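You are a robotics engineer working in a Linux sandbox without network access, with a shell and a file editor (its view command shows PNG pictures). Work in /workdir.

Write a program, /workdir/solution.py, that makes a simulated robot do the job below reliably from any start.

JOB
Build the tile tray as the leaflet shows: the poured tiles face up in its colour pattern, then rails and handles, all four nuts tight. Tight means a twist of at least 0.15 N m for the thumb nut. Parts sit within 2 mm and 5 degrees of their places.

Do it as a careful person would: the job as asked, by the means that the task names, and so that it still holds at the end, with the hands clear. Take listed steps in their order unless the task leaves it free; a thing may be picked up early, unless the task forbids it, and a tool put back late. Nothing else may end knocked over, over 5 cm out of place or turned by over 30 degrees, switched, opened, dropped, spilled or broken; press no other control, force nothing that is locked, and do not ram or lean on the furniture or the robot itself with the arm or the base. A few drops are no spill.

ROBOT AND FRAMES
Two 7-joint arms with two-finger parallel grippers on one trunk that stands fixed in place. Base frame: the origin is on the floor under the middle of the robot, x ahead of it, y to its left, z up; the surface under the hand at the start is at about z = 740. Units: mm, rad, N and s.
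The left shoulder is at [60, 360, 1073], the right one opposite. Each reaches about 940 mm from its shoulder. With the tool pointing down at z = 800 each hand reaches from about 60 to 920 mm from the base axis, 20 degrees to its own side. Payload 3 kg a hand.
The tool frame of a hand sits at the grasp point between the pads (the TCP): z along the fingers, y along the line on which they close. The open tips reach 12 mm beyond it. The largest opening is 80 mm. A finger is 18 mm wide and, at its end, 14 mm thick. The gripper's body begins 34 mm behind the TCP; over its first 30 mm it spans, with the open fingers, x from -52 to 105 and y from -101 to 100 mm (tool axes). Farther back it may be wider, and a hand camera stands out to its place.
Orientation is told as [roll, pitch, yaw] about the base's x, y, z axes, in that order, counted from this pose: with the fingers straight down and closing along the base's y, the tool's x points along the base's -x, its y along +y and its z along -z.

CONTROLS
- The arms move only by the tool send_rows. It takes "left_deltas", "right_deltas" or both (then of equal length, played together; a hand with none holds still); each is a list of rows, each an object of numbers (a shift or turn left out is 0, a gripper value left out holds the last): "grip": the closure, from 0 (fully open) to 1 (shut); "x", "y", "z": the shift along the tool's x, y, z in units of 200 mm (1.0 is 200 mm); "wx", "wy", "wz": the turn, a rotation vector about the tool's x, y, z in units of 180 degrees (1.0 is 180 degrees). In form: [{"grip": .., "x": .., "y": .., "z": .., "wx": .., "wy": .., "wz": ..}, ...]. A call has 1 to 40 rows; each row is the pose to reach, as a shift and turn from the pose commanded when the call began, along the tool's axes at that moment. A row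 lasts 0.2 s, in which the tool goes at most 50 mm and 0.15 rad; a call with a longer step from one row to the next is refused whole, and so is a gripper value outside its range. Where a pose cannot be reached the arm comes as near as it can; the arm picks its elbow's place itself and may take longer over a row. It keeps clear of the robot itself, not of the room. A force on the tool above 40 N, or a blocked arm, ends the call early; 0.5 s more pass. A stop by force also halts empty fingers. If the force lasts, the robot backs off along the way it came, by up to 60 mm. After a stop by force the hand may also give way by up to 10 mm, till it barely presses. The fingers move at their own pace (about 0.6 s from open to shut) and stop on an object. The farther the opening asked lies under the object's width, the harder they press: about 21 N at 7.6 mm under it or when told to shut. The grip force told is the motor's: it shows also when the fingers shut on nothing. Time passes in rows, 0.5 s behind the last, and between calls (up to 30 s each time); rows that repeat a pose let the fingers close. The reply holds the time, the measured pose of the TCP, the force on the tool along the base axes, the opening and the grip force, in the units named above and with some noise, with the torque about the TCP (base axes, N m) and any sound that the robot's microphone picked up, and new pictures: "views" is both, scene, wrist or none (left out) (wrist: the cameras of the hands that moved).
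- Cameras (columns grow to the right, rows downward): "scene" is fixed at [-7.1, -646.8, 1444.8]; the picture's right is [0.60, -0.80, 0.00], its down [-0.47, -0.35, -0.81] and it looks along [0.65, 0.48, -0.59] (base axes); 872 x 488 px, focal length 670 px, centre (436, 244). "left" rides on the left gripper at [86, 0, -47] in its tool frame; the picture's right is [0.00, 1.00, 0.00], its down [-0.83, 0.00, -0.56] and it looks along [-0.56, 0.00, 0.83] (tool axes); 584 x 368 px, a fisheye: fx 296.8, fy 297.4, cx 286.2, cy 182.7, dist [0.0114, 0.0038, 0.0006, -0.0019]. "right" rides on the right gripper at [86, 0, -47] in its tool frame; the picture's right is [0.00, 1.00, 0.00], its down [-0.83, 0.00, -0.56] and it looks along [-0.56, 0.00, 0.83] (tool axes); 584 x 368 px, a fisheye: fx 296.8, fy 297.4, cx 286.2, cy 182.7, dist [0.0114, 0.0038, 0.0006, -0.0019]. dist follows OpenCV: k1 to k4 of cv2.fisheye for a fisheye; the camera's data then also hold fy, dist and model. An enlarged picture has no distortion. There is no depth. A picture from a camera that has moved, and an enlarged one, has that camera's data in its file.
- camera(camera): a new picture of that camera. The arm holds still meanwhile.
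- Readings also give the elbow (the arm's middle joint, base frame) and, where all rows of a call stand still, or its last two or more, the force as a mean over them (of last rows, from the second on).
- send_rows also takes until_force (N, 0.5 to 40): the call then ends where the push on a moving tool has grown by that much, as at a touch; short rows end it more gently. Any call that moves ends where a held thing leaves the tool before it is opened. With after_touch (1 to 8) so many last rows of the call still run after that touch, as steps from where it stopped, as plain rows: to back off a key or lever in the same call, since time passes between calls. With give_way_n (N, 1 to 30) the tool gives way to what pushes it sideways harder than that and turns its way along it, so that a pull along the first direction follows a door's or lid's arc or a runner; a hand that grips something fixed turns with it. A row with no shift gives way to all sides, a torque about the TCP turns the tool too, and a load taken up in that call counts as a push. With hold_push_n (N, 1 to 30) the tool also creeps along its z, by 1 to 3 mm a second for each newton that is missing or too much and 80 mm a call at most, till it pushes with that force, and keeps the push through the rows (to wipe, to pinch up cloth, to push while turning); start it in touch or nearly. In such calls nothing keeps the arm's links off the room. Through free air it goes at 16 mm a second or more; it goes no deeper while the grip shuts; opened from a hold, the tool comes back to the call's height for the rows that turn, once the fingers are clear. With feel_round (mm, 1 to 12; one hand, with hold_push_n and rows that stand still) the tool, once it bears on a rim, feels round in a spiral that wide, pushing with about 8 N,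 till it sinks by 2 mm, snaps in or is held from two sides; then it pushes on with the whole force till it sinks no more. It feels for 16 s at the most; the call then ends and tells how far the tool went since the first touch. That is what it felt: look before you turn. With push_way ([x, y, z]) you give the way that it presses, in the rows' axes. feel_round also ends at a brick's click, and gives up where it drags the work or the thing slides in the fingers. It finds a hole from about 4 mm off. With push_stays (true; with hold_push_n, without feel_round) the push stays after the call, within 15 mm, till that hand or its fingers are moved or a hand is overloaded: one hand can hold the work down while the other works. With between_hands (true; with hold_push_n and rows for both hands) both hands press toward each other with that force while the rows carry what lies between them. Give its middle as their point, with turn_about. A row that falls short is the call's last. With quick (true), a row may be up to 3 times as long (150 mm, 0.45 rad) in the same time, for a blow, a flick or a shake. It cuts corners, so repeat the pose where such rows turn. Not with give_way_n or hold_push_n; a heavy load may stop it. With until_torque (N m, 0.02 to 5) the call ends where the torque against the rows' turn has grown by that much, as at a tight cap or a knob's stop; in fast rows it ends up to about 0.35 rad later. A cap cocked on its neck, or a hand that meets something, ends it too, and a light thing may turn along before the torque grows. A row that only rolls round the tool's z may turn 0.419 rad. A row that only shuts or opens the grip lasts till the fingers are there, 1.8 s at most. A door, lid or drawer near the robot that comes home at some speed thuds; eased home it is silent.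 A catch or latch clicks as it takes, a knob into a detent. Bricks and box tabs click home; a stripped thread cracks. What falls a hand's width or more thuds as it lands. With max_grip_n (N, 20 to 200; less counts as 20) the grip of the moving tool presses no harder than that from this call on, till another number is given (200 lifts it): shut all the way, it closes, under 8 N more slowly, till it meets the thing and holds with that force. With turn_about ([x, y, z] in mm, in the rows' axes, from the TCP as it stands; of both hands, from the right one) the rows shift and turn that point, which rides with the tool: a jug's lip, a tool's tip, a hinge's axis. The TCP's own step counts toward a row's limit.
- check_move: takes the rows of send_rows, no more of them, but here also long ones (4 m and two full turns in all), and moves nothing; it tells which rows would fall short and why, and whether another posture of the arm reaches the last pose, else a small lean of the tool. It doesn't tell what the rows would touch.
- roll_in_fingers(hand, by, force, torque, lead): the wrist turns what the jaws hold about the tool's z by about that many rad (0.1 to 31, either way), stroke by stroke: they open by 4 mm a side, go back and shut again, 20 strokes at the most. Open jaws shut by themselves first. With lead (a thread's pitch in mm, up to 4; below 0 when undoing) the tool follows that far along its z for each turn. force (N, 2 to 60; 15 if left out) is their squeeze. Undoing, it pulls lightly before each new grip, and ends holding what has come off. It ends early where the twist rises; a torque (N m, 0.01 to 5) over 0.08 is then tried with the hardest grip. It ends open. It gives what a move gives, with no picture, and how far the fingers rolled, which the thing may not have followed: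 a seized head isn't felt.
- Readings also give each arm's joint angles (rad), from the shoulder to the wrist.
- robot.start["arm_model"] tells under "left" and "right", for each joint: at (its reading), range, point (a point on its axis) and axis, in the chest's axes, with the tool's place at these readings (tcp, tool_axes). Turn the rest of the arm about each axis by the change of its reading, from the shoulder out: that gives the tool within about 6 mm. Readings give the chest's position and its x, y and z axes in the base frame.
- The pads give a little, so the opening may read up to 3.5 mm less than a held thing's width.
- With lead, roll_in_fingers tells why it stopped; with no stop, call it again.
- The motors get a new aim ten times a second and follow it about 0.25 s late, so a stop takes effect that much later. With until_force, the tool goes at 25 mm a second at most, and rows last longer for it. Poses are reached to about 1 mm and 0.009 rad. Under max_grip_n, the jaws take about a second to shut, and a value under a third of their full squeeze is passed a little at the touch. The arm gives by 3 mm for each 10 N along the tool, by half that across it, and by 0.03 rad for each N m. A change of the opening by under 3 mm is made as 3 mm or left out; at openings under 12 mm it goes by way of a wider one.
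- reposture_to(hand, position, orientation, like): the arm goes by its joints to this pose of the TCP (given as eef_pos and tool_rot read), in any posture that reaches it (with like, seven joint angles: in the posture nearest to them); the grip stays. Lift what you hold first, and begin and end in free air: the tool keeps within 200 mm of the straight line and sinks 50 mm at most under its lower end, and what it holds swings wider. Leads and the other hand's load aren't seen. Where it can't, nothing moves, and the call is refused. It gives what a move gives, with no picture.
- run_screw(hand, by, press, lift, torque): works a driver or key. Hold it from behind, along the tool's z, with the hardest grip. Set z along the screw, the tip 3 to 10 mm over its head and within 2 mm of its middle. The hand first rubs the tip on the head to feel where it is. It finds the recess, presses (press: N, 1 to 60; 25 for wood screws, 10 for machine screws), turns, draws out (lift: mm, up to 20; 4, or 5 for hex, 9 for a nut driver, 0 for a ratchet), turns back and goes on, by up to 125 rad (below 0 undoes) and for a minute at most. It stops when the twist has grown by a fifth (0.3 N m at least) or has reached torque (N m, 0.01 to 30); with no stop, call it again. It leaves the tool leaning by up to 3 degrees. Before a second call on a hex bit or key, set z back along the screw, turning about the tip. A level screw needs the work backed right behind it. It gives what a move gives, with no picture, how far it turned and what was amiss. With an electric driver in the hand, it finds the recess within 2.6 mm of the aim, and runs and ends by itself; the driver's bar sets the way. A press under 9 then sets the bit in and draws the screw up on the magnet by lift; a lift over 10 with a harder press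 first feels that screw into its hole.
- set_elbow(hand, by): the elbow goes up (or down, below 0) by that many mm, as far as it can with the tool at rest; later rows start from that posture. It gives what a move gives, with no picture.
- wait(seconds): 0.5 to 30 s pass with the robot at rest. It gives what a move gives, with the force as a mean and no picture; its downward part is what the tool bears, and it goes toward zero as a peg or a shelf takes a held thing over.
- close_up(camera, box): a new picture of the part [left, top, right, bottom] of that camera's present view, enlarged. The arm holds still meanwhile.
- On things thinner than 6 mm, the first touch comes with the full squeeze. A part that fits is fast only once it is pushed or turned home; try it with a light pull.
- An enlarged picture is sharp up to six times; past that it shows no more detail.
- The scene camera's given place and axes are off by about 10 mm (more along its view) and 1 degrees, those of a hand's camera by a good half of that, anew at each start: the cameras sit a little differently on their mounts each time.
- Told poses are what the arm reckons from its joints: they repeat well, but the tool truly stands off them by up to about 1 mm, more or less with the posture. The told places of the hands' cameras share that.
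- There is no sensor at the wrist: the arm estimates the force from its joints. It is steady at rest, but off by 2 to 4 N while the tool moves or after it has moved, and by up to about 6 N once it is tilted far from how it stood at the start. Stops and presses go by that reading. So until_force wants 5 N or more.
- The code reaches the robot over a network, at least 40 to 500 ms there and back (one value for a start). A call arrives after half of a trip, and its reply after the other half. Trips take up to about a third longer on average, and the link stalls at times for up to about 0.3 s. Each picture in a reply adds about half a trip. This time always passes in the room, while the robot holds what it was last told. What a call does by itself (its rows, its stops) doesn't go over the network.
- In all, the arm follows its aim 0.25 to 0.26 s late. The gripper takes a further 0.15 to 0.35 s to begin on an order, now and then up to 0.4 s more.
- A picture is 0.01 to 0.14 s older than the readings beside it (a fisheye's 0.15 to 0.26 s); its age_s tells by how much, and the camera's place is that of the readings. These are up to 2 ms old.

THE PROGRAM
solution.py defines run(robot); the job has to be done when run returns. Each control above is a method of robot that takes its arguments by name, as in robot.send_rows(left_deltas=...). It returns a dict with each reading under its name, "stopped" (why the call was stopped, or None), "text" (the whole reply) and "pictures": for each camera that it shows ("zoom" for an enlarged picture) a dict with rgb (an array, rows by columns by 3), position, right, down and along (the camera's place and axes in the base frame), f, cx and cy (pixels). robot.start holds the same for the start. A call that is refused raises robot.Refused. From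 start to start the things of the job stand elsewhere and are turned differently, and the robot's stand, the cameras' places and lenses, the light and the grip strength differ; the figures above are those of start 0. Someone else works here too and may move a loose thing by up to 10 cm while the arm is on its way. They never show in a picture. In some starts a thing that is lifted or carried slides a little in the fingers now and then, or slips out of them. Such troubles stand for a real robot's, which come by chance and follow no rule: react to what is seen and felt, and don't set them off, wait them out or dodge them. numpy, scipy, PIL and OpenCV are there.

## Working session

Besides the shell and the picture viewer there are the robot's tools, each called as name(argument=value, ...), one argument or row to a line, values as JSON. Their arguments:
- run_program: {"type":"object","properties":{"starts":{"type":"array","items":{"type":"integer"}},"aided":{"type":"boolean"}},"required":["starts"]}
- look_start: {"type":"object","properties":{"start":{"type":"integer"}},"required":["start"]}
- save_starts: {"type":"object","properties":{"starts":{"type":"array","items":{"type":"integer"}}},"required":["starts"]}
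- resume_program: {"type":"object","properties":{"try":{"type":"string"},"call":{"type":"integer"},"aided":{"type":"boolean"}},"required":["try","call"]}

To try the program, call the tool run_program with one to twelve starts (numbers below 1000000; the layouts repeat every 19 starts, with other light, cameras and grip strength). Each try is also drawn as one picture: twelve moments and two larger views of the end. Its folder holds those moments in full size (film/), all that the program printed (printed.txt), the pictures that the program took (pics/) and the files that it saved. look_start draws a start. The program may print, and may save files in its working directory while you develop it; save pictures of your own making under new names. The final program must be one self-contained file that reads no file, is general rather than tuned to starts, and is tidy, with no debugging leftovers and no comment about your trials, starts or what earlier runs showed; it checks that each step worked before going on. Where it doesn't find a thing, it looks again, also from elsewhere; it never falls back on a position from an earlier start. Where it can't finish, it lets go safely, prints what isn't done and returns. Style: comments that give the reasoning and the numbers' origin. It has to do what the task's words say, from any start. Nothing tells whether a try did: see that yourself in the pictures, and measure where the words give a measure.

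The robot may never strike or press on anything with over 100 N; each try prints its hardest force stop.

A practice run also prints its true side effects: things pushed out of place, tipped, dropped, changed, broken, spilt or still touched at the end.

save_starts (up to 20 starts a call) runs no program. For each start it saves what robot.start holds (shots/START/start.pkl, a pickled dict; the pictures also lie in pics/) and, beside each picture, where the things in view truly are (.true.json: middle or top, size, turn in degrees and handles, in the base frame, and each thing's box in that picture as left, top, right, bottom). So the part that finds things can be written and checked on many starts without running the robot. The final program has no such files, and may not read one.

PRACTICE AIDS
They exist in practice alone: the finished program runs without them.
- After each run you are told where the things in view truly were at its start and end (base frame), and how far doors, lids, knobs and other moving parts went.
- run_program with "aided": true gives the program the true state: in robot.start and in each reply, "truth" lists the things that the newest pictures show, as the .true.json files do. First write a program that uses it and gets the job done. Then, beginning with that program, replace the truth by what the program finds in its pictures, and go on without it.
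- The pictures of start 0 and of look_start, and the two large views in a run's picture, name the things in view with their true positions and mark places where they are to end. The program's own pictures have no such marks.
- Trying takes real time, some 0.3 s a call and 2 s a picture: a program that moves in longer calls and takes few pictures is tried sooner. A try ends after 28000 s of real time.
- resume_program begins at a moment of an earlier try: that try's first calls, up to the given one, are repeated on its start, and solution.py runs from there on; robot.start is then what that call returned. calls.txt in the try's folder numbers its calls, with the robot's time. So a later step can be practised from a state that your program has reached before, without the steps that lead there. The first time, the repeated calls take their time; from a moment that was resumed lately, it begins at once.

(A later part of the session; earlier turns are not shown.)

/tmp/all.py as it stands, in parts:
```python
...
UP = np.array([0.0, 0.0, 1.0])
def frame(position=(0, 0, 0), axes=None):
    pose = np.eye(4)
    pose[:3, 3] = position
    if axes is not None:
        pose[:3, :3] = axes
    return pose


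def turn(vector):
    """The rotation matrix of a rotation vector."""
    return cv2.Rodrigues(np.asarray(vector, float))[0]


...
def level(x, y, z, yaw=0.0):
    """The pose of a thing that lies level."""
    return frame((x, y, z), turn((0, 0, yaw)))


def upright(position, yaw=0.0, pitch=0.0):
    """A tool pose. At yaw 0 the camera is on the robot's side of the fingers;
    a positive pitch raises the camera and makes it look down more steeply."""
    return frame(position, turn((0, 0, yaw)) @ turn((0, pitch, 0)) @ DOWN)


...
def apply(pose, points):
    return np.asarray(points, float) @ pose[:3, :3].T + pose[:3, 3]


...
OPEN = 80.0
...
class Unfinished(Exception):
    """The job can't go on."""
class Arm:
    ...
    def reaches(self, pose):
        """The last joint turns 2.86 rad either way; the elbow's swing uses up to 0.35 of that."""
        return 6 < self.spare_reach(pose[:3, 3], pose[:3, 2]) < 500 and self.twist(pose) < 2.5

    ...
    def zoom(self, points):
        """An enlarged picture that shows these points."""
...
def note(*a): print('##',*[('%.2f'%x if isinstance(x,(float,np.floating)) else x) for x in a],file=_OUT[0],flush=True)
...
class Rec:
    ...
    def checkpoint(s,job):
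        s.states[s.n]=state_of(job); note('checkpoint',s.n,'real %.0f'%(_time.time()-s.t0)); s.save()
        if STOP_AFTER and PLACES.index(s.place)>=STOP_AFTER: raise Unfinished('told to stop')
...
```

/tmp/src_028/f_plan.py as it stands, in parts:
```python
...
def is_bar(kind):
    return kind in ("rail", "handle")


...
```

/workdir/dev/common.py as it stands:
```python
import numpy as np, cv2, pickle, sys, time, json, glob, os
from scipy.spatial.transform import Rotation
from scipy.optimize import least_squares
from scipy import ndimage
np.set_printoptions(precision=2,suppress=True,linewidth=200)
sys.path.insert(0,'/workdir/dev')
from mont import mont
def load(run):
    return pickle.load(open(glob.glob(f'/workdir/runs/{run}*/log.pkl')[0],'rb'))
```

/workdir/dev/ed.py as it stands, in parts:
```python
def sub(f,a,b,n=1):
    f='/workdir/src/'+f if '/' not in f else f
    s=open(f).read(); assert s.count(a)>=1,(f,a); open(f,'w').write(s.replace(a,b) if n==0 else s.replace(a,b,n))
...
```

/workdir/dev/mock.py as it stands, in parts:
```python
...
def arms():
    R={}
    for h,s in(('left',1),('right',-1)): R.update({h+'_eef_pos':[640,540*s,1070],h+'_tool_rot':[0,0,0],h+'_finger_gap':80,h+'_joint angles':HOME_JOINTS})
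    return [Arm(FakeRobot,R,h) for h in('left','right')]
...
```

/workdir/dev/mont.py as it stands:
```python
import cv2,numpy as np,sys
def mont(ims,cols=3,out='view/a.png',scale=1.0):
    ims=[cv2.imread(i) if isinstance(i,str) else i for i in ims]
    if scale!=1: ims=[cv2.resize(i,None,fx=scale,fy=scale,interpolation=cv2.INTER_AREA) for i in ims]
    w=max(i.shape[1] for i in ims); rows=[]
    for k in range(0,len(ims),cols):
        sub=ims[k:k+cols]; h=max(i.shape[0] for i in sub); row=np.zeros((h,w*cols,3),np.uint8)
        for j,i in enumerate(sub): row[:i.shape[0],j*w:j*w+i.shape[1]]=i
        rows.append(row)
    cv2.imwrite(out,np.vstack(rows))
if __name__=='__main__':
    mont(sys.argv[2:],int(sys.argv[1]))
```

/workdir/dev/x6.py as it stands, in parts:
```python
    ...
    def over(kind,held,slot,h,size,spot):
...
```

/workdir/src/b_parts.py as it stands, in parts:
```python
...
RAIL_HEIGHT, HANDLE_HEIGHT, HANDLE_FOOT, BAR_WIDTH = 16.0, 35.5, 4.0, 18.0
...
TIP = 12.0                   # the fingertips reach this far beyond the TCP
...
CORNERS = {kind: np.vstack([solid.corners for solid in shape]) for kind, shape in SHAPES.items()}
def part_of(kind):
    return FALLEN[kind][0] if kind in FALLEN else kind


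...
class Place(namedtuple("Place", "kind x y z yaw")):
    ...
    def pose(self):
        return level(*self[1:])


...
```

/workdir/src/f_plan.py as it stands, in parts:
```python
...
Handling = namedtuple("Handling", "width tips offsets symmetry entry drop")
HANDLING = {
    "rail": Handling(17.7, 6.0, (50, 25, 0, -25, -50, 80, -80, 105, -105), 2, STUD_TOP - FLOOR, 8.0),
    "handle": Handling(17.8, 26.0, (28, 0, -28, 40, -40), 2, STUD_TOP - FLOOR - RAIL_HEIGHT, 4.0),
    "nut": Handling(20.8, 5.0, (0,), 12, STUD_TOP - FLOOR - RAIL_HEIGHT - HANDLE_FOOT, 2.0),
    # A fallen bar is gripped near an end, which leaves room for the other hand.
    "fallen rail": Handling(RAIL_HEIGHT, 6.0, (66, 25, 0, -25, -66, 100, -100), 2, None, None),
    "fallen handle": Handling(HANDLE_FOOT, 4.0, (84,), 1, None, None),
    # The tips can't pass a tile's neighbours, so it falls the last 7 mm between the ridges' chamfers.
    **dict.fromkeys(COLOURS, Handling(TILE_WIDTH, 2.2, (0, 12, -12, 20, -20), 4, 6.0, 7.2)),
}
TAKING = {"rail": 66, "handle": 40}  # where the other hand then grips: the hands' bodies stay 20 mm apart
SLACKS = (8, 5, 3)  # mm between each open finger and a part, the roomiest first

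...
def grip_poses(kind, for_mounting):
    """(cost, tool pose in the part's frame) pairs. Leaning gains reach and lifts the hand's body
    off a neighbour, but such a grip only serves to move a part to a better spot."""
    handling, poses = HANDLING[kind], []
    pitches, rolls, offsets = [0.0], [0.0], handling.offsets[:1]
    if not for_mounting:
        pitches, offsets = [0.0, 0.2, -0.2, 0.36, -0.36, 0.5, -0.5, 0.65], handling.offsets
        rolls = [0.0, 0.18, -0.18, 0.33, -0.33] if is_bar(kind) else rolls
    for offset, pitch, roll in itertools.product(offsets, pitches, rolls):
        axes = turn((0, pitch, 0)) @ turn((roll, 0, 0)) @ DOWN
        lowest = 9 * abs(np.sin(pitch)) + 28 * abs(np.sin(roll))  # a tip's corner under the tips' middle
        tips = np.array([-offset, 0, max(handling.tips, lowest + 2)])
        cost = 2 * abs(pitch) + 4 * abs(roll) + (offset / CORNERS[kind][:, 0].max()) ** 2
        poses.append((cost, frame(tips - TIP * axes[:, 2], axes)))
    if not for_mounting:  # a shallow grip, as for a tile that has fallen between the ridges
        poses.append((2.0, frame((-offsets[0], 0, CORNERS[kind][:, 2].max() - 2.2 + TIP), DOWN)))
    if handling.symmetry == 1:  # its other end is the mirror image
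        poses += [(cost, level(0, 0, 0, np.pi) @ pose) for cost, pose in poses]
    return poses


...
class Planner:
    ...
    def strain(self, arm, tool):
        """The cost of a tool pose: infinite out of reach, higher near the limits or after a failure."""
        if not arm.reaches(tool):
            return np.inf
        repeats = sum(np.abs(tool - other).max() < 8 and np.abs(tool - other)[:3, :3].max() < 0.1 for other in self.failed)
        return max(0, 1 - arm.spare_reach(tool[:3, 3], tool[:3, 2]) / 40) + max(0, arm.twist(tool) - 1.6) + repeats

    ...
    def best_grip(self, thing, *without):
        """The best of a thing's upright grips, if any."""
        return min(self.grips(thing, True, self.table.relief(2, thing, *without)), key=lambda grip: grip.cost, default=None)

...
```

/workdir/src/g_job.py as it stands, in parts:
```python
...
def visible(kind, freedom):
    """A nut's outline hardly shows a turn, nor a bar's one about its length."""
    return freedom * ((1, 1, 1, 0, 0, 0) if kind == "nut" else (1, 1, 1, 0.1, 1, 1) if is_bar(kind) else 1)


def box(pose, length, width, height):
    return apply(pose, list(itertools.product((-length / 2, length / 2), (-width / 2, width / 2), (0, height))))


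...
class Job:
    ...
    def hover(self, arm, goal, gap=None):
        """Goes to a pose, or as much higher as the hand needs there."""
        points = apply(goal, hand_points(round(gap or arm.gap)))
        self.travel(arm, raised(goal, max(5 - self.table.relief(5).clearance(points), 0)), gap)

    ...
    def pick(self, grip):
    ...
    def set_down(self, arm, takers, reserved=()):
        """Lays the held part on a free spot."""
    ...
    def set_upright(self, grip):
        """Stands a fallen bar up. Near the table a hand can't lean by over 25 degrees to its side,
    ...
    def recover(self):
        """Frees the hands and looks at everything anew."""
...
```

```bash
cd /workdir && sed -n 361,702p src/g_job.py; cat dev/x11.py dev/x12.py dev/build.py
```

```text
        arm.set_gap(width + 8)
        thing.pose, thing.on_top = level(*thing.pose[:2, 3], TABLE_Z, yaw_of(thing.pose)), False
        table.loose.append(thing)
        arm.move(raised(arm.aim, 30))

    def set_upright(self, grip):
        """Stands a fallen bar up. Near the table a hand can't lean by over 25 degrees to its side,
        so the other hand takes the bar over by its top, in the air."""
        giver, thing, (kind, _) = grip.arm, grip.thing, FALLEN[grip.thing.kind]
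        taker, width = self.arms[giver is self.arms[0]], HANDLING[kind].width
        self.pick(grip)
        giving, held, taking = self.planner.meeting(giver, taker)
        note('meeting', giver.name, giving[:3, 3], np.degrees(giver.coordinates(giving)[3:]))  # dbg
        self.planner.trying = giving
        self.travel(giver, giving)
        pose, leaving = giver.pose @ held, taker
        self.route(taker, taker.way_out(pose @ taking)[-1], width + 20)
        try:
            taker.move(*taker.way_out(pose @ taking)[:2], step=30)
            around = [*self.table.bodies(), (finger_shape(round(giver.gap)), giver.pose)]
            seen, support = fit(taker.zoom(apply(pose, CORNERS[kind])), SHAPES[kind], pose, around, OFFERED, (12, 6, 3, 1.5))
            note('  offered', support, *dpose(pose, seen))  # dbg
            pose = seen if support > 0.5 else pose
            taker.held = as_held(kind, pose, self.close_on(taker, pose @ taking, width + 20, width, pose[:3, 2]))
            thing.kind, taker.thing, giver.thing, leaving = kind, thing, None, giver
        finally:
            leaving.set_gap(width + 20)
            leaving.move(*leaving.way_out(leaving.aim), step=30)
        self.measure_held(taker, self.held_view(taker))
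        self.set_down(taker, self.arms)

    def shift(self, move):
        """Carries out a Move or a Drag."""
        if move is None:
            raise Mishap("a part can't be gripped where it lies")
        if isinstance(move, Drag):
            note('drag', move.thing.kind, move.arm.name, move.thing.pose[:3, 3], move.shift, 'cost', move.cost)  # dbg
            before = move.thing.pose
            self.approach(move.arm, move.thing, move.tool)
            self.push(move._replace(tool=shifted(move.tool, (move.thing.pose - before)[:3, 3])))
            self.glance(move.arm)
        else:
            self.pick(move.grip)
            self.set_down(move.grip.arm, move.takers, move.reserved)

    def slide_tray(self, places):
        """One step toward a spot where the arms reach all of these places."""
        table = self.table
        grip, goal, in_the_way = self.planner.tray_move(places)
        note('tray move', goal[:3, 3], np.degrees(yaw_of(goal)), [thing.kind for thing in in_the_way])  # dbg
        if in_the_way:
            reserved = [(SHAPES["tray"], pose) for pose in between(table.tray.pose, goal)]
            self.shift(self.planner.freeing_move(in_the_way, self.arms, reserved))
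            return
        arm, way = grip.arm, inverse(grip.pose) @ grip.tool
        self.planner.trying = grip.tool
        self.travel(arm, raised(grip.tool, 130), OPEN)
        self.glance(arm)
        self.measure_tray(arm.zoom(box(table.tray.pose, 270, 220, STUD_TOP)))
        if any(swept(table.tray.pose, goal, thing.points) for thing in table.loose):
            return
        self.close_on(arm, table.tray.pose @ way, grip.opening, BAR_WIDTH + 1)
        blocked = arm.send([pose @ way for pose in between(table.tray.pose, goal)[1:]], 8, until_force=20)
        table.tray.pose = arm.pose @ inverse(way)
        arm.set_gap(grip.opening)
        arm.move(raised(arm.aim, 130), raised(arm.aim, 130), step=30)
        arm.set_gap(OPEN)
        self.measure_tray(arm.zoom(box(table.tray.pose, 290, 240, STUD_TOP)))
        if blocked:
            raise Mishap(blocked)

    # -- mounting

    def line_up(self, arm, place):
        """Brings the held part to where one picture shows both it and its place; returns the
        tool's pose with the part seated. A bar would hide its studs, so it waits beside the tray."""
        table, handling = self.table, HANDLING[place.kind]
        for _ in range(3):
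            _, seat = self.planner.seat(arm, arm.held, place, table.relief(2), leeway=3)
            if seat is None:
                raise Mishap("the part can't be mounted as it is held")
            way, tool = inverse(table.tray.pose) @ seat, seat @ inverse(arm.held)
            outward = unit(seat[:3, 3] - apply(table.tray.pose, UP * place.z))
            self.planner.trying = tool
            self.hover(arm, shifted(tool, outward * 35 * is_bar(place.kind) + UP * (36 if place.kind in COLOURS else handling.entry + 14)))
            size = (200, 150) if is_bar(place.kind) else (110, 110)
            view = arm.zoom(np.vstack([box(level(*tool[:2, 3], seat[2, 3], yaw_of(seat)), *size, 0),
                                       apply(arm.pose @ arm.held, CORNERS[place.kind])]))
            before = arm.held
            self.measure_held(arm, view)
            held = SHAPES[place.kind], view.tool @ arm.held
            self.measure_tray(view, held)
            if place.kind not in COLOURS:
                self.measure_stud(view, held)
            if displacement(place.kind, before, arm.held) < 2.2 and apart(table.tray.pose @ way, seat) < 6:
                break
        return table.tray.pose @ way @ inverse(arm.held)

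    def lower(self, arm, place, tool):
        """Lowers a tile or a bar by feel till it may be let go; tells whether it got there."""
        handling, held = HANDLING[place.kind], arm.held
        drop = min(self.planner.drop(self.table.relief(2), place.kind, tool), handling.drop)
        arm.move(raised(tool, handling.entry + 10), raised(tool, handling.entry + 10), raised(tool, handling.entry + 5), step=20)
        # A bar's end that misses its stud hardly pushes back: it tips in the fingers, which only a picture shows.
        for height in sorted({max(handling.entry - 12, drop), drop}, reverse=True):
            arm.feel(raised(tool, height), 5, 7)
            note('  lowered', height, *dpose(raised(tool, height), arm.pose, True))  # dbg
            # A bar that has sunk a little in the fingers arrives early.
            if arm.pose[2, 3] > tool[2, 3] + height + (4.5 if is_bar(place.kind) and height == drop else 2):
                return False
            # Each move lands with a new small error: a tile that hangs off centre gets another try.
            for _ in range(3 * (place.kind in COLOURS)):
                if apart(arm.pose, tool) < 0.6:
                    break
                arm.move(raised(tool, height + 3), raised(tool, height), step=3)
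                note('  again', *dpose(raised(tool, height), arm.pose, True))  # dbg
            # Over the tray a bar's ends are measured to 4 mm; one that misses its stud is left 12 mm behind.
            self.measure_held(arm, self.held_view(arm))
            if displacement(place.kind, held, arm.held) > (7 if is_bar(place.kind) else 2.2):
                return False
        return True

    def start_nut(self, arm, place, tool):
        """Sets a nut on its stud. A centred one sinks 3 mm over the tip, one that misses under 1 mm."""
        top = raised(tool, HANDLING["nut"].entry)
        arm.move(raised(top, 3), step=10)
        arm.feel(raised(top, -8), 1, 5)
        note('  nut', *dpose(top, arm.pose, True))  # dbg
        return arm.pose[2, 3] < top[2, 3] - 2 and apart(arm.pose, top) < 1.3

    def tighten(self, arm, place):
        """Runs a nut down its 6 turns of thread (1 mm each) to a twist of 0.25 N m. The wrist feels
        a twist only to 0.1 N m, so a stop counts when a second try confirms it. Failing that, it goes
        on for 3 more turns: even the weakest grip slips on a seated nut only at over 0.2 N m."""
        rolled, stopped = 0, False
        while rolled < 57:
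            reply = arm.call("roll_in_fingers", hand=arm.name, by=6 if stopped else 19, force=30, torque=0.25, lead=1.0)
            note('  rolled', reply.get('fingers rolled'), reply['stopped'], arm.pose[:3, 3])  # dbg
            if stopped and reply["stopped"] and reply["fingers rolled"] < 1.5:
                break
            rolled, stopped = rolled + max(reply["fingers rolled"], 3), reply["stopped"]
        arm.forget_aim()
        arm.set_gap(NUT_WIDTH + 12)
        self.tight.add(place)

    def mount(self, grip, place):
        arm = grip.arm
        self.pick(grip)
        # Where a held nut sits along the pads is the least sure: further tries allow for that.
        for along in (0, 1.8, -1.8) if place.kind == "nut" else (0, 0):
            tool = self.line_up(arm, place) @ frame((along, 0, 0))
            if (self.start_nut if place.kind == "nut" else self.lower)(arm, place, tool):
                break
            arm.move(raised(tool, HANDLING[place.kind].entry + 14), step=10)
        else:
            raise Mishap("the part won't go into its place")
        self.take_off(arm)
        self.table.built.append(place)
        if place.kind == "nut":
            self.tighten(arm, place)
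        else:
            arm.set_gap(HANDLING[place.kind].width + 8)
        arm.move(raised(arm.aim, 25), step=25)

    # -- checking

    def inspect(self, place):
        """Looks at a mounted part; returns its pose, or None if it isn't there."""
        table, kind = self.table, place.kind
        seat = table.tray.pose @ place.pose
        view = self.side_view(kind, seat)
        self.measure_tray(view, (SHAPES[kind], seat), without=place)
        seat, around = table.tray.pose @ place.pose, table.bodies(place)
        fits = [fit(view, SHAPES[kind], seat, around, visible(kind, MOUNTED * wide), spans)
                for wide, spans in ((1, (3, 1.5, 1)), (2, (16, 8, 4, 2, 1)))]
        pose, support = fits[int(fits[1][1] > fits[0][1] + 0.05)]
        likeness = table.sight(view, Thing(kind, pose), around)[1]
        note('  seated', support, likeness, displacement(kind, seat, pose), *dpose(seat, pose), fits[1][1])  # dbg
        return pose if support > 0.4 and likeness > 0.5 else None

    def is_seated(self, place, pose):
        """A seated tile's corners are measured up to 2.5 mm off their places, a bar's up to 4.5 mm.
        A tile that hangs on a ridge has a corner 6 mm up, and a bar on a stud's top 13 mm or more."""
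        seat = self.table.tray.pose @ place.pose
        if pose is None:
            return False
        if place.kind == "nut":
            return apart(pose, seat) < 3 and (pose - seat)[2, 3] < 2.5
        return displacement(place.kind, seat, pose) < (7.5 if is_bar(place.kind) else 3.8)

    def check(self, place):
        """Tells whether a mounted part is as it should be; if not, takes one step to mend that."""
        table, planner = self.table, self.planner
        pose = self.inspect(place)
        if not self.is_seated(place, pose):  # a second look, before good work is undone
            planner.failed.append(planner.trying)
            pose = self.inspect(place)
        if self.is_seated(place, pose) and (place.kind != "nut" or place in self.tight):
            return True
        self.mended[place] += 1
        print('mending', PLACES.index(place), place.kind)  # dbg
        seat, thing = table.tray.pose @ place.pose, Thing(place.kind, pose, on_top=True)
        if pose is not None and place.kind == "nut" and apart(pose, seat) < 3:
            if self.mended[place] > 4:
                raise Unfinished("a nut won't run down its stud")
            self.tight.discard(place)
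            grip = planner.best_grip(thing, place)
            if grip is None:
                raise Mishap("the nut can't be gripped on its stud")
            self.travel(grip.arm, raised(grip.tool, 40))
            self.close_on(grip.arm, grip.tool, grip.opening, NUT_WIDTH)
            self.tighten(grip.arm, place)
            grip.arm.move(raised(grip.arm.aim, 25), step=25)
            return False
        if pose is not None and self.may_nudge(place, pose):
            shift = (seat - pose)[:3, 3] * (1, 1, 0)
            if drag := planner.fingertip(thing, shift + 1.5 * unit(shift), table.relief(1, place)):
                self.hover(drag.arm, raised(drag.tool, 30))
                self.push(drag)
                return False
        table.built.remove(place)
        self.tight.discard(place)
        if pose is None:
            raise Mishap("the part isn't in its place")
        table.loose.append(thing)
        return False

    def may_nudge(self, place, pose):
        """Whether a tile lies so near to its pocket that it will fall in when slid toward it."""
        seat = self.table.tray.pose @ place.pose
        return (place.kind in COLOURS and self.mended[place] <= 4
                and displacement(place.kind, seat, nearest(place.kind, pose, seat)) < 14)

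    # -- the order of work

    def advance(self, place):
        """One step toward filling a place; tells whether it is done."""
        table, planner = self.table, self.planner
        if place in table.built:
            return self.check(place)
        things = [thing for thing in table.loose if thing.kind == place.kind]
        seat = table.tray.pose @ place.pose
        dropped_in = [thing for thing in things if self.may_nudge(place, thing.pose)
                     or self.is_seated(place, nearest(place.kind, thing.pose, seat))]
        on_tray = [thing for thing in table.loose if thing.on_top]
        fallen = [thing for thing in table.loose if thing.kind in FALLEN]
        open_places = [other for other in PLACES if other not in table.built]
        if dropped_in:
            table.loose.remove(dropped_in[0])
            table.built.append(place)
        elif on_tray:
            self.shift(planner.freeing_move(on_tray, planner.takers(place)))
        elif fallen:
            if grip := planner.best_grip(fallen[0]):
                self.set_upright(grip)
            else:
                self.shift(planner.freeing_move(fallen[:1], self.arms))
        elif not things:
            self.search(place.kind)
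            if not any(part_of(thing.kind) == place.kind for thing in table.loose):
                raise Mishap(f"no {place.kind} part is to be seen")
        elif not planner.workable(open_places):
            self.slide_tray(open_places)
        elif grip := planner.mounting_grip(place):
            self.mount(grip, place)
        else:
            self.shift(planner.freeing_move(things, planner.takers(place)))
        return False

    def recover(self):
        """Frees the hands and looks at everything anew."""
        lost = None
        for arm in self.arms:
            arm.call("wait", seconds=0.5)
            arm.forget_aim()
            if arm.thing and arm.holds(HANDLING[arm.thing.kind].width):
                arm.move(raised(arm.aim, 35), step=15)
                self.set_down(arm, self.arms)
                continue
            if arm.thing:
                lost = part_of(self.take_off(arm).kind)
            elif arm.readings[arm.name + "_grip_force"] > 5 and arm.gap > 3:
                arm.set_gap(arm.gap + 8)
            if arm.aim[2, 3] < TABLE_Z + 120:
                arm.move(raised(arm.aim, 60), step=20)
        self.survey()
        if lost:  # it may lie on the tray, in the way of the next part
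            self.search(lost)

    def fill(self, place):
        note('=== PLACE', PLACES.index(place), place.kind)  # dbg
        trouble, mishaps = None, 0
        for _ in range(40):
            try:
                if trouble:
                    self.recover()
                    trouble = None
                self.planner.trying = None
                self.arms[0].robot.checkpoint(self)  # dbg
                if self.advance(place):
                    return
            except Mishap as mishap:
                trouble, mishaps = mishap, mishaps + 1
                print('mishap at', PLACES.index(place), place.kind, str(mishap)[:70])  # dbg
                note('!!! MISHAP', mishap)  # dbg
                if self.planner.trying is not None:
                    self.planner.failed.append(self.planner.trying)
                if mishaps > 8:
                    break
        raise Unfinished(trouble or "no way was found to bring the next part to its place")

    def retire(self):
        """Lays down what is still held and takes both hands away."""
        for arm in self.arms:
            for _ in range(3):
                try:
                    if arm.thing:
                        self.set_down(arm, self.arms)
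                    self.park(arm)
                    break
                except (Mishap, Unfinished) as trouble:
                    print(f"The {arm.name} hand couldn't be put away: {trouble}")
                    self.planner.failed.append(self.planner.trying if self.planner.trying is not None else arm.aim)


def run(robot):
    robot = Rec(robot)  # dbg
    job, places = Job(robot), list(PLACES)
    try:
        if not robot.restore(job):  # dbg
          job.get_bearings()
        places = places[max(len(job.table.built) - 1, 0) + robot.done:] if job.table.built else places  # dbg
        while places:
            robot.done = 0; robot.place = places[0]  # dbg
            job.fill(places[0])
            places.pop(0)
    except Unfinished as trouble:
        print(f"Not finished, since {trouble}. Still to be mounted: {dict(Counter(place.kind for place in places))}")
    except Exception:  # dbg
        robot.save(); raise  # dbg
    job.retire()
    robot.save()  # dbg
_fill=Job.fill
TIP_KINDS=('handle',)
def _tip(job):
    T=job.table; P=job.planner; sign=1
    for thing in [t for t in T.loose if t.kind in TIP_KINDS]:
        grip=P.best_grip(thing)
        if grip is None: print('no grip'); continue
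        arm=grip.arm; job.pick(grip)
        wide=T.relief(45); roomy=[p for p in P.resting_poses(thing,job.arms,()) if wide.clearance(Thing(thing.kind,p).points)>-1]
        pose=P.rest(arm,arm.held,roomy,T.relief(2),18)
        tool=pose@inverse(arm.held)@frame(axes=turn((sign*1.25,0,0))); sign=-sign
        pts=np.vstack([hand_points(40),apply(arm.held,CORNERS[thing.kind])])
        tool=raised(tool,3-T.relief(3).clearance(apply(tool,pts)))
        job.travel(arm,tool); arm.set_gap(60); job.take_off(arm); arm.move(raised(arm.aim,60))
        job.recover()
    print([(t.kind,t.pose[:2,3].round()) for t in T.loose if t.kind!='nut'])
def fill(job,place):
    if not getattr(job,'tipped',0) and not any(t.kind in FALLEN for t in job.table.loose):
        job.tipped=1; _tip(job)
    _fill(job,place)
Job.fill=fill
_line_up=Job.line_up; _dropped=set(); _rng=[]
DROP_AT=globals().get('DROP_AT',(1,4,6,9,11,12,13,14,15,16,18,19))
def line_up(job,arm,place):
    k=PLACES.index(place); T=job.table
    if not _rng: _rng.append(np.random.default_rng(int(T.tray.pose[0,3])))
    if k in DROP_AT and k not in _dropped:
        _dropped.add(k); rng=_rng[0]
        _,seat=job.planner.seat(arm,arm.held,place,T.relief(2),leeway=3)
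        tool=seat@inverse(arm.held); back=unit((arm.aim-tool)[:3,3]*(1,1,0)); d=rng.choice([0,20,50,90,130])
        outward=unit(seat[:3,3]-apply(T.tray.pose,UP*place.z))
        goal=shifted(tool,outward*35*is_bar(place.kind)+UP*(36 if place.kind in COLOURS else HANDLING[place.kind].entry+14))
        if d==0: job.hover(arm,goal); arm.set_gap(arm.gap+5)
        else:
            step=45 if place.kind in COLOURS else 25
            a=shifted(goal,back*(d+step)); a[2,3]=goal[2,3]=max(goal[2,3],TABLE_Z+51-(apply(tool,apply(arm.held,CORNERS[place.kind]))[:,2].min()-tool[2,3]))
            job.hover(arm,a); goal[2,3]=arm.aim[2,3]; arm.move(goal,step=step,gap=arm.gap+8)
        arm.set_gap(0); print('drop',k,place.kind,d,end='; '); note('DROP',k,d)
        raise Mishap('x')
    return _line_up(job,arm,place)
Job.line_up=line_up
def _tighten(job,arm,place):
    arm.call("roll_in_fingers", hand=arm.name, by=19, force=30, torque=0.25, lead=1.0)
    arm.call("roll_in_fingers", hand=arm.name, by=19, force=30, torque=0.25, lead=1.0)
    arm.forget_aim(); arm.set_gap(NUT_WIDTH+12); job.tight.add(place)
Job.tighten=_tighten
import sys,glob,pickle,base64,re,os
def source(dev=True):
    s=''.join(open(f).read() for f in sorted(glob.glob('/workdir/src/*.py')))
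    if dev: return s+open('/workdir/dev/rec.py').read()
    out=[]; dedent=False
    for l in s.split('\n'):
        if l.endswith('# dbg'):
            dedent=l.split('#')[0].rstrip().endswith(':') and l.strip().startswith('if'); continue
        out.append(l[2:] if dedent else l); dedent=False
    return '\n'.join(out)
if __name__=='__main__':
    a=sys.argv[1:]; s=source(a[:1]!=['final'])
    for x in a:
        if x.startswith('resume='):
            run,n=x[7:].split(':'); states=pickle.load(open(glob.glob(f'/workdir/runs/{run}*/log.pkl')[0],'rb'))[1]
            s+=f'\nRESUMES.append({base64.b64encode(pickle.dumps((int(n),states[int(n)])))!r})\n'
        if x.startswith('stop='): s+=f'\nSTOP_AFTER={x[5:]}\n'
        if x.startswith('with='): s+='\n'+open(x[5:]).read()
    compile(s,'solution.py','exec'); open('/workdir/solution.py','w').write(s)
```

```bash
cd /workdir && ls runs | tr '\n' ' '; echo; for r in runs/02[3-8]*; do n=$(grep -c "MISHAP" $r/trace.txt 2>/dev/null); echo -n "$(basename $r):$n "; done; echo; grep -h -B3 "MISHAP" runs/02[0-8]*/trace.txt | grep -E "MISHAP" | cut -c1-110 | sed 's/[0-9.]\+/N/g' | sort | uniq -c | sort -rn | head -20; cat dev/rec.py; cat dev/lib.py; cat dev/ed.py dev/tr.sh dev/py
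```

```text
002_start1 003_start5 005_start13 006_start32 007_start100 007_start101 007_start102 007_start103 007_start104 007_start95 007_start96 007_start97 007_start98 007_start99 008_start13 009_start13 009_start32 010_start32 011_start32 012_start32 013_start114 013_start115 013_start116 013_start117 013_start118 013_start119 013_start120 013_start121 013_start122 013_start123 014_start124 014_start125 014_start126 014_start127 014_start128 014_start129 014_start130 014_start131 014_start132 015_start133 016_start134 016_start137 016_start139 017_start130 018_start130 019_start130 020_start130 021_start130 022_start135 022_start139 022_start150 026_start300 026_start301 026_start302 026_start303 026_start304 026_start305 027_start303 028_start306 028_start307 028_start308 028_start309 028_start310 028_start311 028_start312 028_start313 029_start312 030_start312 031_start312 032_start312 033_start307 033_start308 033_start310 033_start311 
026_start300:2 026_start301:3 026_start302:6 026_start303:11 026_start304:9 026_start305:6 027_start303:0 028_start306:1 028_start307:0 028_start308:0 028_start309:1 028_start310:0 028_start311:0 028_start312:11 028_start313:2 
     19 ## !!! MISHAP the part doesn't show clearly from close by
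      9 ## !!! MISHAP the left arm fell short
      8 ## !!! MISHAP the right arm fell short
      8 ## !!! MISHAP the part won't go into its place
      8 ## !!! MISHAP the part doesn't show in the fingers
      7 ## !!! MISHAP stopped in row N (left hand): the held thing left the tool; the commanded pose is now the measur
      6 ## !!! MISHAP the fingers shut to N mm on a thing N mm wide
      6 ## !!! MISHAP stopped in row N (right hand): the held thing left the tool; the commanded pose is now the measu
      2 ## !!! MISHAP the fingers met something on their way down
      1 ## !!! MISHAP the fingertips didn't meet the part's top

import time as _time, pickle as _pickle, base64 as _b64, sys as _sys
np.set_printoptions(precision=2,suppress=True,linewidth=200)
_OUT=[_sys.stdout]; RESUME=None; RESUMES=[]; STOP_AFTER=None
def note(*a): print('##',*[('%.2f'%x if isinstance(x,(float,np.floating)) else x) for x in a],file=_OUT[0],flush=True)
def dpose(a,b,world=False):
    e=inverse(a)@b
    return (b-a)[:3,3] if world else e[:3,3],(turn_of(e[:3,:3])*1000).round()
def state_of(job):
    t=job.table; th=lambda x:None if x is None else (x.kind,x.pose.copy(),x.on_top)
    return dict(outline=t.outline,tray=th(t.tray),leaflet=th(t.leaflet),loose=[th(x) for x in t.loose],built=[PLACES.index(p) for p in t.built],
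        arms=[dict(green=a.green,mount=a.mount,aim=a.aim,landings=a.landings,lens={k:v for k,v in a.lens.items() if k!='rgb'}) for a in job.arms],failed=list(job.planner.failed),tight=[PLACES.index(p) for p in job.tight],place=PLACES.index(job.arms[0].robot.place),
        readings={k:v for k,v in job.arms[0].readings.items() if k not in('pictures','text')})
def put_state(job,s):
    t=job.table; th=lambda x:Thing(x[0],x[1],x[2] is True)
    t.outline=s['outline']; t.tray=th(s['tray']); t.leaflet=th(s['leaflet']); t.loose=[th(x) for x in s['loose']]; t.built=[PLACES[i] for i in s['built']]
    for a,d in zip(job.arms,s['arms']):
        a.__dict__.update(d); a.lens=dict(d['lens'],rgb=np.zeros((368,584,3),np.uint8))
    job.planner.failed=list(s['failed']); job.tight={PLACES[i] for i in s.get('tight',[])}; job.arms[0].readings.update(s['readings'])
def _slim(r):
    r=dict(r)
    if r.get('pictures'): r['pictures']={k:{a:b for a,b in v.items() if a!='rgb'} for k,v in r['pictures'].items()}
    return r
class Rec:
    def __init__(s,robot):
        s.robot=robot; s.start=dict(robot.start); s.Refused=robot.Refused; s.n=0; s.states={}; s.log={0:('start',{},_slim(s.start))}
        s.done=0; s.place=PLACES[0]; s.state=None; s.live=type(robot).__name__!='Replay'; s.t0=_time.time()
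        resume=RESUME
        if RESUMES and s.start.get('time_s',0)>1:
            resume=min((_pickle.loads(_b64.b64decode(x)) for x in RESUMES),key=lambda x:abs(x[1]['readings']['time_s']-s.start['time_s']))
            print('resumed',resume[0],resume[1]['readings']['time_s'],s.start['time_s'])
        if resume:
            s.n,s.state=resume
            s.start=dict(s.state['readings'],pictures={h:dict(d['lens'],rgb=np.full((368,584,3),d.get('green',(100,120,98)),np.uint8)) for h,d in zip(('left','right'),s.state['arms'])})
        if s.live: _OUT[0]=open('trace.txt','w')
    def restore(s,job):
        if s.state: put_state(job,s.state); s.done=int(s.state.get('place',len(job.table.built)) not in s.state['built'])
        return bool(s.state)
    def checkpoint(s,job):
        s.states[s.n]=state_of(job); note('checkpoint',s.n,'real %.0f'%(_time.time()-s.t0)); s.save()
        if STOP_AFTER and PLACES.index(s.place)>=STOP_AFTER: raise Unfinished('told to stop')
    def __getattr__(s,name):
        def call(**kw):
            t=_time.time(); s.n+=1
            try: r=getattr(s.robot,name)(**kw)
            except s.Refused as e:
                s.log[s.n]=(name,kw,str(e)); note('REFUSED',name,e); raise
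            s.log[s.n]=(name,kw,_slim(r))
            short=' '.join(f"{k[:5]}={len(v) if k.endswith('deltas') else v}" for k,v in kw.items())
            h='left' if 'left' in short else 'right'
            if s.live: print(s.n,name,short,'(%.1f)'%(_time.time()-t),*[r[k] for k in('time_s',*[h+k for k in('_eef_pos','_tool_rot','_ft_force','_finger_gap','_grip_force')],'stopped') if r.get(k) is not None],file=_OUT[0],flush=True)
            if s.live and (name not in('send_rows','camera','close_up','wait') or 'sound' in r.get('text','').lower()): print('    TEXT',' | '.join(l for l in r.get('text','').split('\n') if not l.startswith(('left_','right_','chest','time_s','left joints','right joints'))),file=_OUT[0],flush=True)
            return r
        return call
    def save(s):
        if s.live: _pickle.dump((s.log,s.states),open('log.pkl','wb'))
import sys,glob
sys.path.insert(0,'/workdir/dev')
from common import *
from build import source
open('/tmp/all.py','w').write(source())
exec(compile(source(),'/tmp/all.py','exec'),globals())
def tool_of(r,h): return frame(r[h+'_eef_pos'],Rotation.from_euler('xyz',r[h+'_tool_rot']).as_matrix()@DOWN)
def views_of(log,mounts):
    R={}; out={}
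    for i,(n,kw,r) in enumerate(log):
        R.update(r)
        if n in('close_up','camera') and kw['camera']!='scene':
            h=kw['camera']; out[i]=View(r['pictures']['zoom' if n=='close_up' else h],tool_of(R,h),mounts[h],R[h+'_finger_gap']); out[i].arm=h
    return out
def overlay(v,items,around=(),k=2,search=True,im=None):
    if im is None: im=cv2.resize(v.rgb[...,::-1],None,fx=k,fy=k,interpolation=cv2.INTER_CUBIC)
    for shape,pose in items:
        o=Outline(v,shape,pose,[a for a in list(around)+list(items) if a[1] is not pose])
        if len(o)==0: continue
        o.search(1); ok=o.support(pose)
        for p,g in zip(o.pixels,ok): cv2.circle(im,tuple(np.round((p+0.5)*k*16-8).astype(int)),16,(0,255,0) if g else (0,0,255),-1,cv2.LINE_AA,4)
    return im
class Done(BaseException): pass
class Replay:
    """gives the logged replies of a run back"""
    replaying=True
    class Refused(Exception): pass
    def __init__(s,run,first=0,last=10**9):
        s.dir=glob.glob(f'/workdir/runs/{run}*/')[0]; s.log,s.states=pickle.load(open(s.dir+'log.pkl','rb')); s.n=first; s.last=last
        files=sorted((f for f in glob.glob(s.dir+'pics/*.png') if not os.path.basename(f).startswith('000')),key=lambda f:int(os.path.basename(f).split('_')[0]))
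        ns=[n for n,(a,b,r) in sorted(s.log.items()) if n and not isinstance(r,str) and r.get('pictures')]
        s.files=dict(zip(ns,files[len(files)-len(ns):]))
        s.start=s.full(0) if first==0 else {}
    def full(s,n):
        r=dict(s.log[n][2])
        if r.get('pictures'):
            r['pictures']={k:dict(v,rgb=cv2.imread(s.files[n] if n else f'{s.dir}pics/000_{k}.png')[...,::-1]) for k,v in r['pictures'].items()}
        return r
    def __getattr__(s,name):
        def call(**kw):
            s.n+=1
            if s.n>s.last or s.n not in s.log: raise Done('end')
            if s.log[s.n][0]!=name: raise Done(f'diverged at {s.n}: {name} for {s.log[s.n][0]}')
            if isinstance(s.log[s.n][2],str): raise s.Refused(s.log[s.n][2])
            return s.full(s.n)
        return call
def replay(name,first=0,last=10**9):
    global RESUME
    r=Replay(name,first,last); RESUME=(first,r.states[first]) if first else None
    try: run(r)
    except Done as e: print(e)
def view_at(r,n):
    """the view of call n, with the mounts of the last checkpoint before it"""
    R={}
    for k in sorted(r.log):
        if k<=n and not isinstance(r.log[k][2],str): R.update(r.log[k][2])
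    st=r.states[max(k for k in r.states if k<n)]; h=r.log[n][1]['camera']; a=st['arms'][h=='right']
    pic=r.full(n)['pictures']; pic=pic.get('zoom') or pic[h]
    return View(pic,tool_of(R,h),a['mount'],R[h+'_finger_gap'],a.get('green',np.array([100,120,98.]))),st
def table_of(st):
    t=Table(); th=lambda x:Thing(x[0],x[1],x[2] is True)
    t.outline=st['outline']; t.tray=th(st['tray']); t.leaflet=th(st['leaflet']); t.loose=[th(x) for x in st['loose']]; t.built=[PLACES[i] for i in st['built']]
    return t
def sub(f,a,b,n=1):
    f='/workdir/src/'+f if '/' not in f else f
    s=open(f).read(); assert s.count(a)>=1,(f,a); open(f,'w').write(s.replace(a,b) if n==0 else s.replace(a,b,n))
def between(f,a,b,new):
    """replaces from the start of a up to (not including) b"""
    f='/workdir/src/'+f; s=open(f).read(); i=s.index(a); j=s.index(b,i) if b else len(s); open(f,'w').write(s[:i]+new+s[j:])
#!/bin/bash
# tr.sh RUN FROM_PATTERN N : notes of a trace
grep -A${4:-900} -m1 "$2" /workdir/runs/$1*/trace.txt | grep "^##" | grep -v "checkpoint\|  stud 1.0\|  part True" | cut -c3-${W:-130} | head -$3
#!/bin/bash
cd /workdir; rm -f view/a.png; PYTHONPATH=/workdir/dev:$PYTHONPATH python3 "$@"
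```

```bash
cd /workdir && sed -n 95,112p src/f_plan.py
```

```text
        repeats = sum(np.abs(tool - other).max() < 8 and np.abs(tool - other)[:3, :3].max() < 0.1 for other in self.failed)
        return max(0, 1 - arm.spare_reach(tool[:3, 3], tool[:3, 2]) / 40) + max(0, arm.twist(tool) - 1.6) + repeats

    def effort(self, arm, tool):
        """The cost of going to a tool pose from where the arm is."""
        change = arm.coordinates(tool) - arm.coordinates(arm.aim)
        return self.strain(arm, tool) + np.linalg.norm(change[:3]) / 1000 + abs(change[5]) / 10

    def opening(self, relief, tool, width):
        """The roomiest opening with which the hand can come straight down to a pose, if any."""
        gaps = (round(width + 2 * slack) for slack in SLACKS)
        return next((gap for gap in gaps if relief.clearance(apply(tool, hand_points(gap))) > 0), None)

    def grips(self, thing, for_mounting, relief):
        width = HANDLING[thing.kind].width
        for pose, (cost, grip) in itertools.product(symmetric(thing.kind, thing.pose), grip_poses(thing.kind, for_mounting)):
            tool = pose @ grip
            opening = self.opening(relief, tool, width)
```

```bash
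cd /workdir && for r in runs/0{07,13,14,15,16,22,26,28}_*; do f=$r/trace.txt; [ -f $f ] || f=$r/printed.txt; awk -v R=$(basename $r) '/^## pick /{k=$3} /MISHAP.*(held thing left|show in the fingers)/{printf "%s:%s ", R, k}' $f; done; echo; ls runs/0{07,13,14,15,16,22,26,28}_* -d | wc -l; cat dev/common.py; sed -n 1,60p /tmp/s11.py
```

```text
015_start133:rail 016_start139:teal 016_start139:orange 022_start139:magenta 022_start139:orange 022_start139:orange 022_start139:rail 026_start300:rail 026_start301:rail 026_start301:magenta 026_start302:nut 026_start302:nut 026_start302:nut 026_start302:nut 026_start303:nut 026_start303:nut 026_start304:nut 026_start305:magenta 026_start305:magenta 026_start305:handle 026_start305:nut 028_start309:handle 028_start312:magenta 028_start312:rail 
50
import numpy as np, cv2, pickle, sys, time, json, glob, os
from scipy.spatial.transform import Rotation
from scipy.optimize import least_squares
from scipy import ndimage
np.set_printoptions(precision=2,suppress=True,linewidth=200)
sys.path.insert(0,'/workdir/dev')
from mont import mont
def load(run):
    return pickle.load(open(glob.glob(f'/workdir/runs/{run}*/log.pkl')[0],'rb'))
# replays the looks after each injected drop: what is found?
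from lib import *
import io,re
from lib import _OUT
import lib
for name in sys.argv[1:]:
    r=Replay(name); lines=open(r.dir+'trace.txt').read().split('\n')
    for i,l in enumerate(lines):
        if not l.startswith('## DROP'): continue
        place=PLACES[int(l.split()[2])]; t0=time.time()
        j=next(k for k in range(i,len(lines)) if lines[k].startswith(('## checkpoint')))
        calls=[(int(x.split()[0]),x.split()[1]) for x in lines[i:j] if re.match(r'\d+ (camera|close_up)',x)]
        n1=int(lines[j].split()[2]); after=r.states[n1]; T=table_of(after)
        before=r.states[max(k for k in r.states if k<calls[0][0])]
        # the thing that the run itself came up with
        old=[t for t in T.loose if part_of(t.kind)==place.kind and not any(x[0]==t.kind and np.linalg.norm(x[1][:3,3]-t.pose[:3,3])<6 for x in before['loose'])]
        for t in old: T.loose.remove(t)
        known=list(T.loose); _OUT[0]=io.StringIO()
        views=[view_at(r,n)[0] for n,c in calls if c=='camera'][:6]; T.observe(views); how='survey'
        z=[view_at(r,n)[0] for n,c in calls if c=='close_up']
        for k in (2,4):
            if T.missing() and len(z)>k-2: T.observe(z[:k]); how=f'zoom{k}'
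        f=lambda ts:[f'{t.kind} {(t.pose[:3,3]-(0,0,740)).round().astype(int)} {tilt_of(t.pose):.2f}{"T"*t.on_top}' for t in ts]
        print(name[-3:],l[8:],'old',*f(old),'| new',how,*f([t for t in T.loose if t not in known]),'%.0fs'%(time.time()-t0),flush=True)
```

```bash
cd /workdir && cp -r src dev/bak/src_pre_nut && cat > /tmp/e1.py <<'EOF'
from ed import *
sub('f_plan.py','''    "fallen handle": Handling(HANDLE_FOOT, 4.0, (84,), 1, None, None),
''','''    "fallen handle": Handling(HANDLE_FOOT, 4.0, (84,), 1, None, None),
    "fallen nut": Handling(20.8, 5.0, (0,), 1, None, None),
    "upturned nut": Handling(20.8, 5.0, (0,), 12, None, None),
''')
sub('f_plan.py','''SLACKS = (8''','''# At the table a hand can lean by 0.75 rad with its camera up and by 0.45 rad with it down. That swing
# tips a nut onto its next face: off its cap it takes 1.1 rad, off its flank 0.6 rad.
TUMBLE = 1.2
TUMBLED = {"upturned nut": "fallen nut", "fallen nut": "nut"}
SLACKS = (8''')
sub('f_plan.py','''    handling, poses = HANDLING[kind], []
''','''    handling, poses = HANDLING[kind], []
    if kind in TUMBLED and for_mounting:  # the tips reach 3 mm past the nut's middle
        middle = level(0, 0, CORNERS[kind][:, 2].max() / 2 + 2)
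        return [(0.0, middle @ upright((0, 0, 0), yaw, pitch) @ frame((0, 0, 3 - TIP)))
                for yaw, pitch in ((0, 0.74), (np.pi, -0.39))]
''')
sub('g_job.py','''if kind == "nut" else (1, 1, 1, 0.1''','''if part_of(kind) == "nut" else (1, 1, 1, 0.1''')
sub('g_job.py','''    def shift(self, move):''','''    def tumble(self, grip):
        """Tips an upset nut onto its next face: it is set down on an edge, 13 mm under its middle, and falls over."""
        arm, thing = grip.arm, grip.thing
        self.pick(grip)
        middle = UP * CORNERS[thing.kind][:, 2].max() / 2
        arm.held = arm.held @ frame(middle, turn((0, TUMBLE, 0))) @ level(0, 0, -13)
        thing.kind = TUMBLED[thing.kind]
        self.set_down(arm, self.arms)

    def shift(self, move):''')
sub('g_job.py','''                self.set_upright(grip)
''','''                (self.set_upright if is_bar(grip.thing.kind) else self.tumble)(grip)
''')
EOF
dev/py /tmp/e1.py; cat > dev/x13.py <<'EOF'
_fill=Job.fill
def _looks(job,thing,tag):
    for k,arm_tool in enumerate(sorted(((a,upright(apply(thing.pose,UP*(17+75)),yaw)) for a in job.arms for yaw in np.arange(-3,4)*0.9),key=lambda o:job.planner.strain(*o))[:1]):
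        arm,tool=arm_tool
        for dy in (0,1.0,-1.0):
            t=tool@frame(axes=turn((0,0,dy)))
            if not arm.reaches(t): continue
            job.hover(arm,t,OPEN); arm.zoom(box(thing.pose,44,44,20)); note('LOOK',tag)
def _tip(job):
    T=job.table; P=job.planner
    for i,thing in enumerate([t for t in T.loose if t.kind=='nut']):
        try:
            _looks(job,thing,'upright')
            # an upright nut is treated as an upturned one: it ends on its side with the cap along -x
            thing.kind='upturned nut'
            grip=P.best_grip(thing)
            if grip is None: print('no grip',i); thing.kind='nut'; continue
            job.tumble(grip); _looks(job,thing,'side')
            if i%2==0:
                grip=P.best_grip(thing)
                if grip is None: print('no grip 2',i); continue
                job.tumble(grip); _looks(job,thing,'upturned')
        except Mishap as m:
            print(i,m); job.recover()
    print([(t.kind,t.pose[:2,3].round()) for t in T.loose])
def fill(job,place):
    if not getattr(job,'tipped',0):
        job.tipped=1; _tip(job); job.arms[0].robot.checkpoint(job); raise Unfinished('x')
    _fill(job,place)
Job.fill=fill
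EOF
python3 dev/build.py resume=029_start312:442 with=dev/x13.py; ls runs/029_start312 | head; grep -c . runs/029_start312/calls.txt; grep -h "resum" runs/03[0-2]*/printed.txt | head
```

```text
calls.txt
film
film.png
log.pkl
pics
printed.txt
solution.py
trace.txt
445
resumed 442 640.6 640.8
resumed 442 640.6 640.8
resumed 442 640.6 640.8
```

resume_program(
  try="029_start312",
  call=442,
)

```text
start 312: the program ran to its end; ended at 839 s after 121 calls; force stops 0; side effects: tr nut0 is still touched; picture: runs/034_start312/film.png
truly, at the start (base frame, mm): tray base middle [683.0, 53.0, 760.0], turned -81.0 degrees; poured tile middle [532.0, 559.0, 744.0], turned -33.0 degrees; poured tile middle [811.0, 394.0, 744.0], turned -44.0 degrees; poured tile middle [621.0, 441.0, 744.0], turned 70.0 degrees; poured tile middle [536.0, 370.0, 744.0], turned -134.0 degrees; poured tile middle [619.0, 554.0, 744.0], turned 115.0 degrees; poured tile middle [500.0, -27.0, 744.0], turned 94.0 degrees; poured tile middle [577.0, 277.0, 744.0], turned 171.0 degrees; poured tile middle [529.0, 460.0, 744.0], turned -160.0 degrees; poured tile middle [698.0, 436.0, 744.0], turned -72.0 degrees; poured tile middle [469.0, 231.0, 744.0], turned -99.0 degrees; poured tile middle [445.0, 442.0, 744.0], turned -64.0 degrees; poured tile middle [734.0, 317.0, 744.0], turned -8.0 degrees; side rail middle [590.0, -441.0, 748.0], turned 11.0 degrees; tray handle middle [547.0, -185.0, 758.0], turned -88.0 degrees; side rail middle [566.0, -132.0, 748.0], turned 180.0 degrees
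truly, at the end (base frame, mm): tray base middle [616.0, 42.0, 760.0], turned -84.0 degrees; poured tile middle [570.0, -43.0, 756.0], turned -174.0 degrees; poured tile middle [565.0, 10.0, 756.0], turned -84.0 degrees; poured tile middle [671.0, 20.0, 756.0], turned 96.0 degrees; poured tile middle [555.0, 116.0, 756.0], turned 96.0 degrees; poured tile middle [623.0, -38.0, 756.0], turned 6.0 degrees; poured tile middle [618.0, 15.0, 756.0], turned 6.0 degrees; poured tile middle [613.0, 68.0, 756.0], turned -174.0 degrees; poured tile middle [608.0, 121.0, 756.0], turned 96.0 degrees; poured tile middle [676.0, -32.0, 756.0], turned -174.0 degrees; poured tile middle [560.0, 63.0, 756.0], turned -84.0 degrees; poured tile middle [666.0, 73.0, 756.0], turned -84.0 degrees; poured tile middle [661.0, 126.0, 756.0], turned 5.0 degrees; side rail middle [708.0, 50.0, 760.0], turned 95.0 degrees; tray handle middle [547.0, -185.0, 758.0], turned -88.0 degrees; side rail middle [523.0, 32.0, 760.0], turned 96.0 degrees
resumed 442 640.6 640.8
0 the part doesn't show in the fingers
1 the part doesn't show in the fingers
2 the fingers met something on their way down
Not finished, since there is no free spot on the table. Still to be mounted: {'handle': 2, 'nut': 4}
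The left hand couldn't be put away: there is no free spot on the table
The left hand couldn't be put away: there is no free spot on the table
The left hand couldn't be put away: there is no free spot on the table
```

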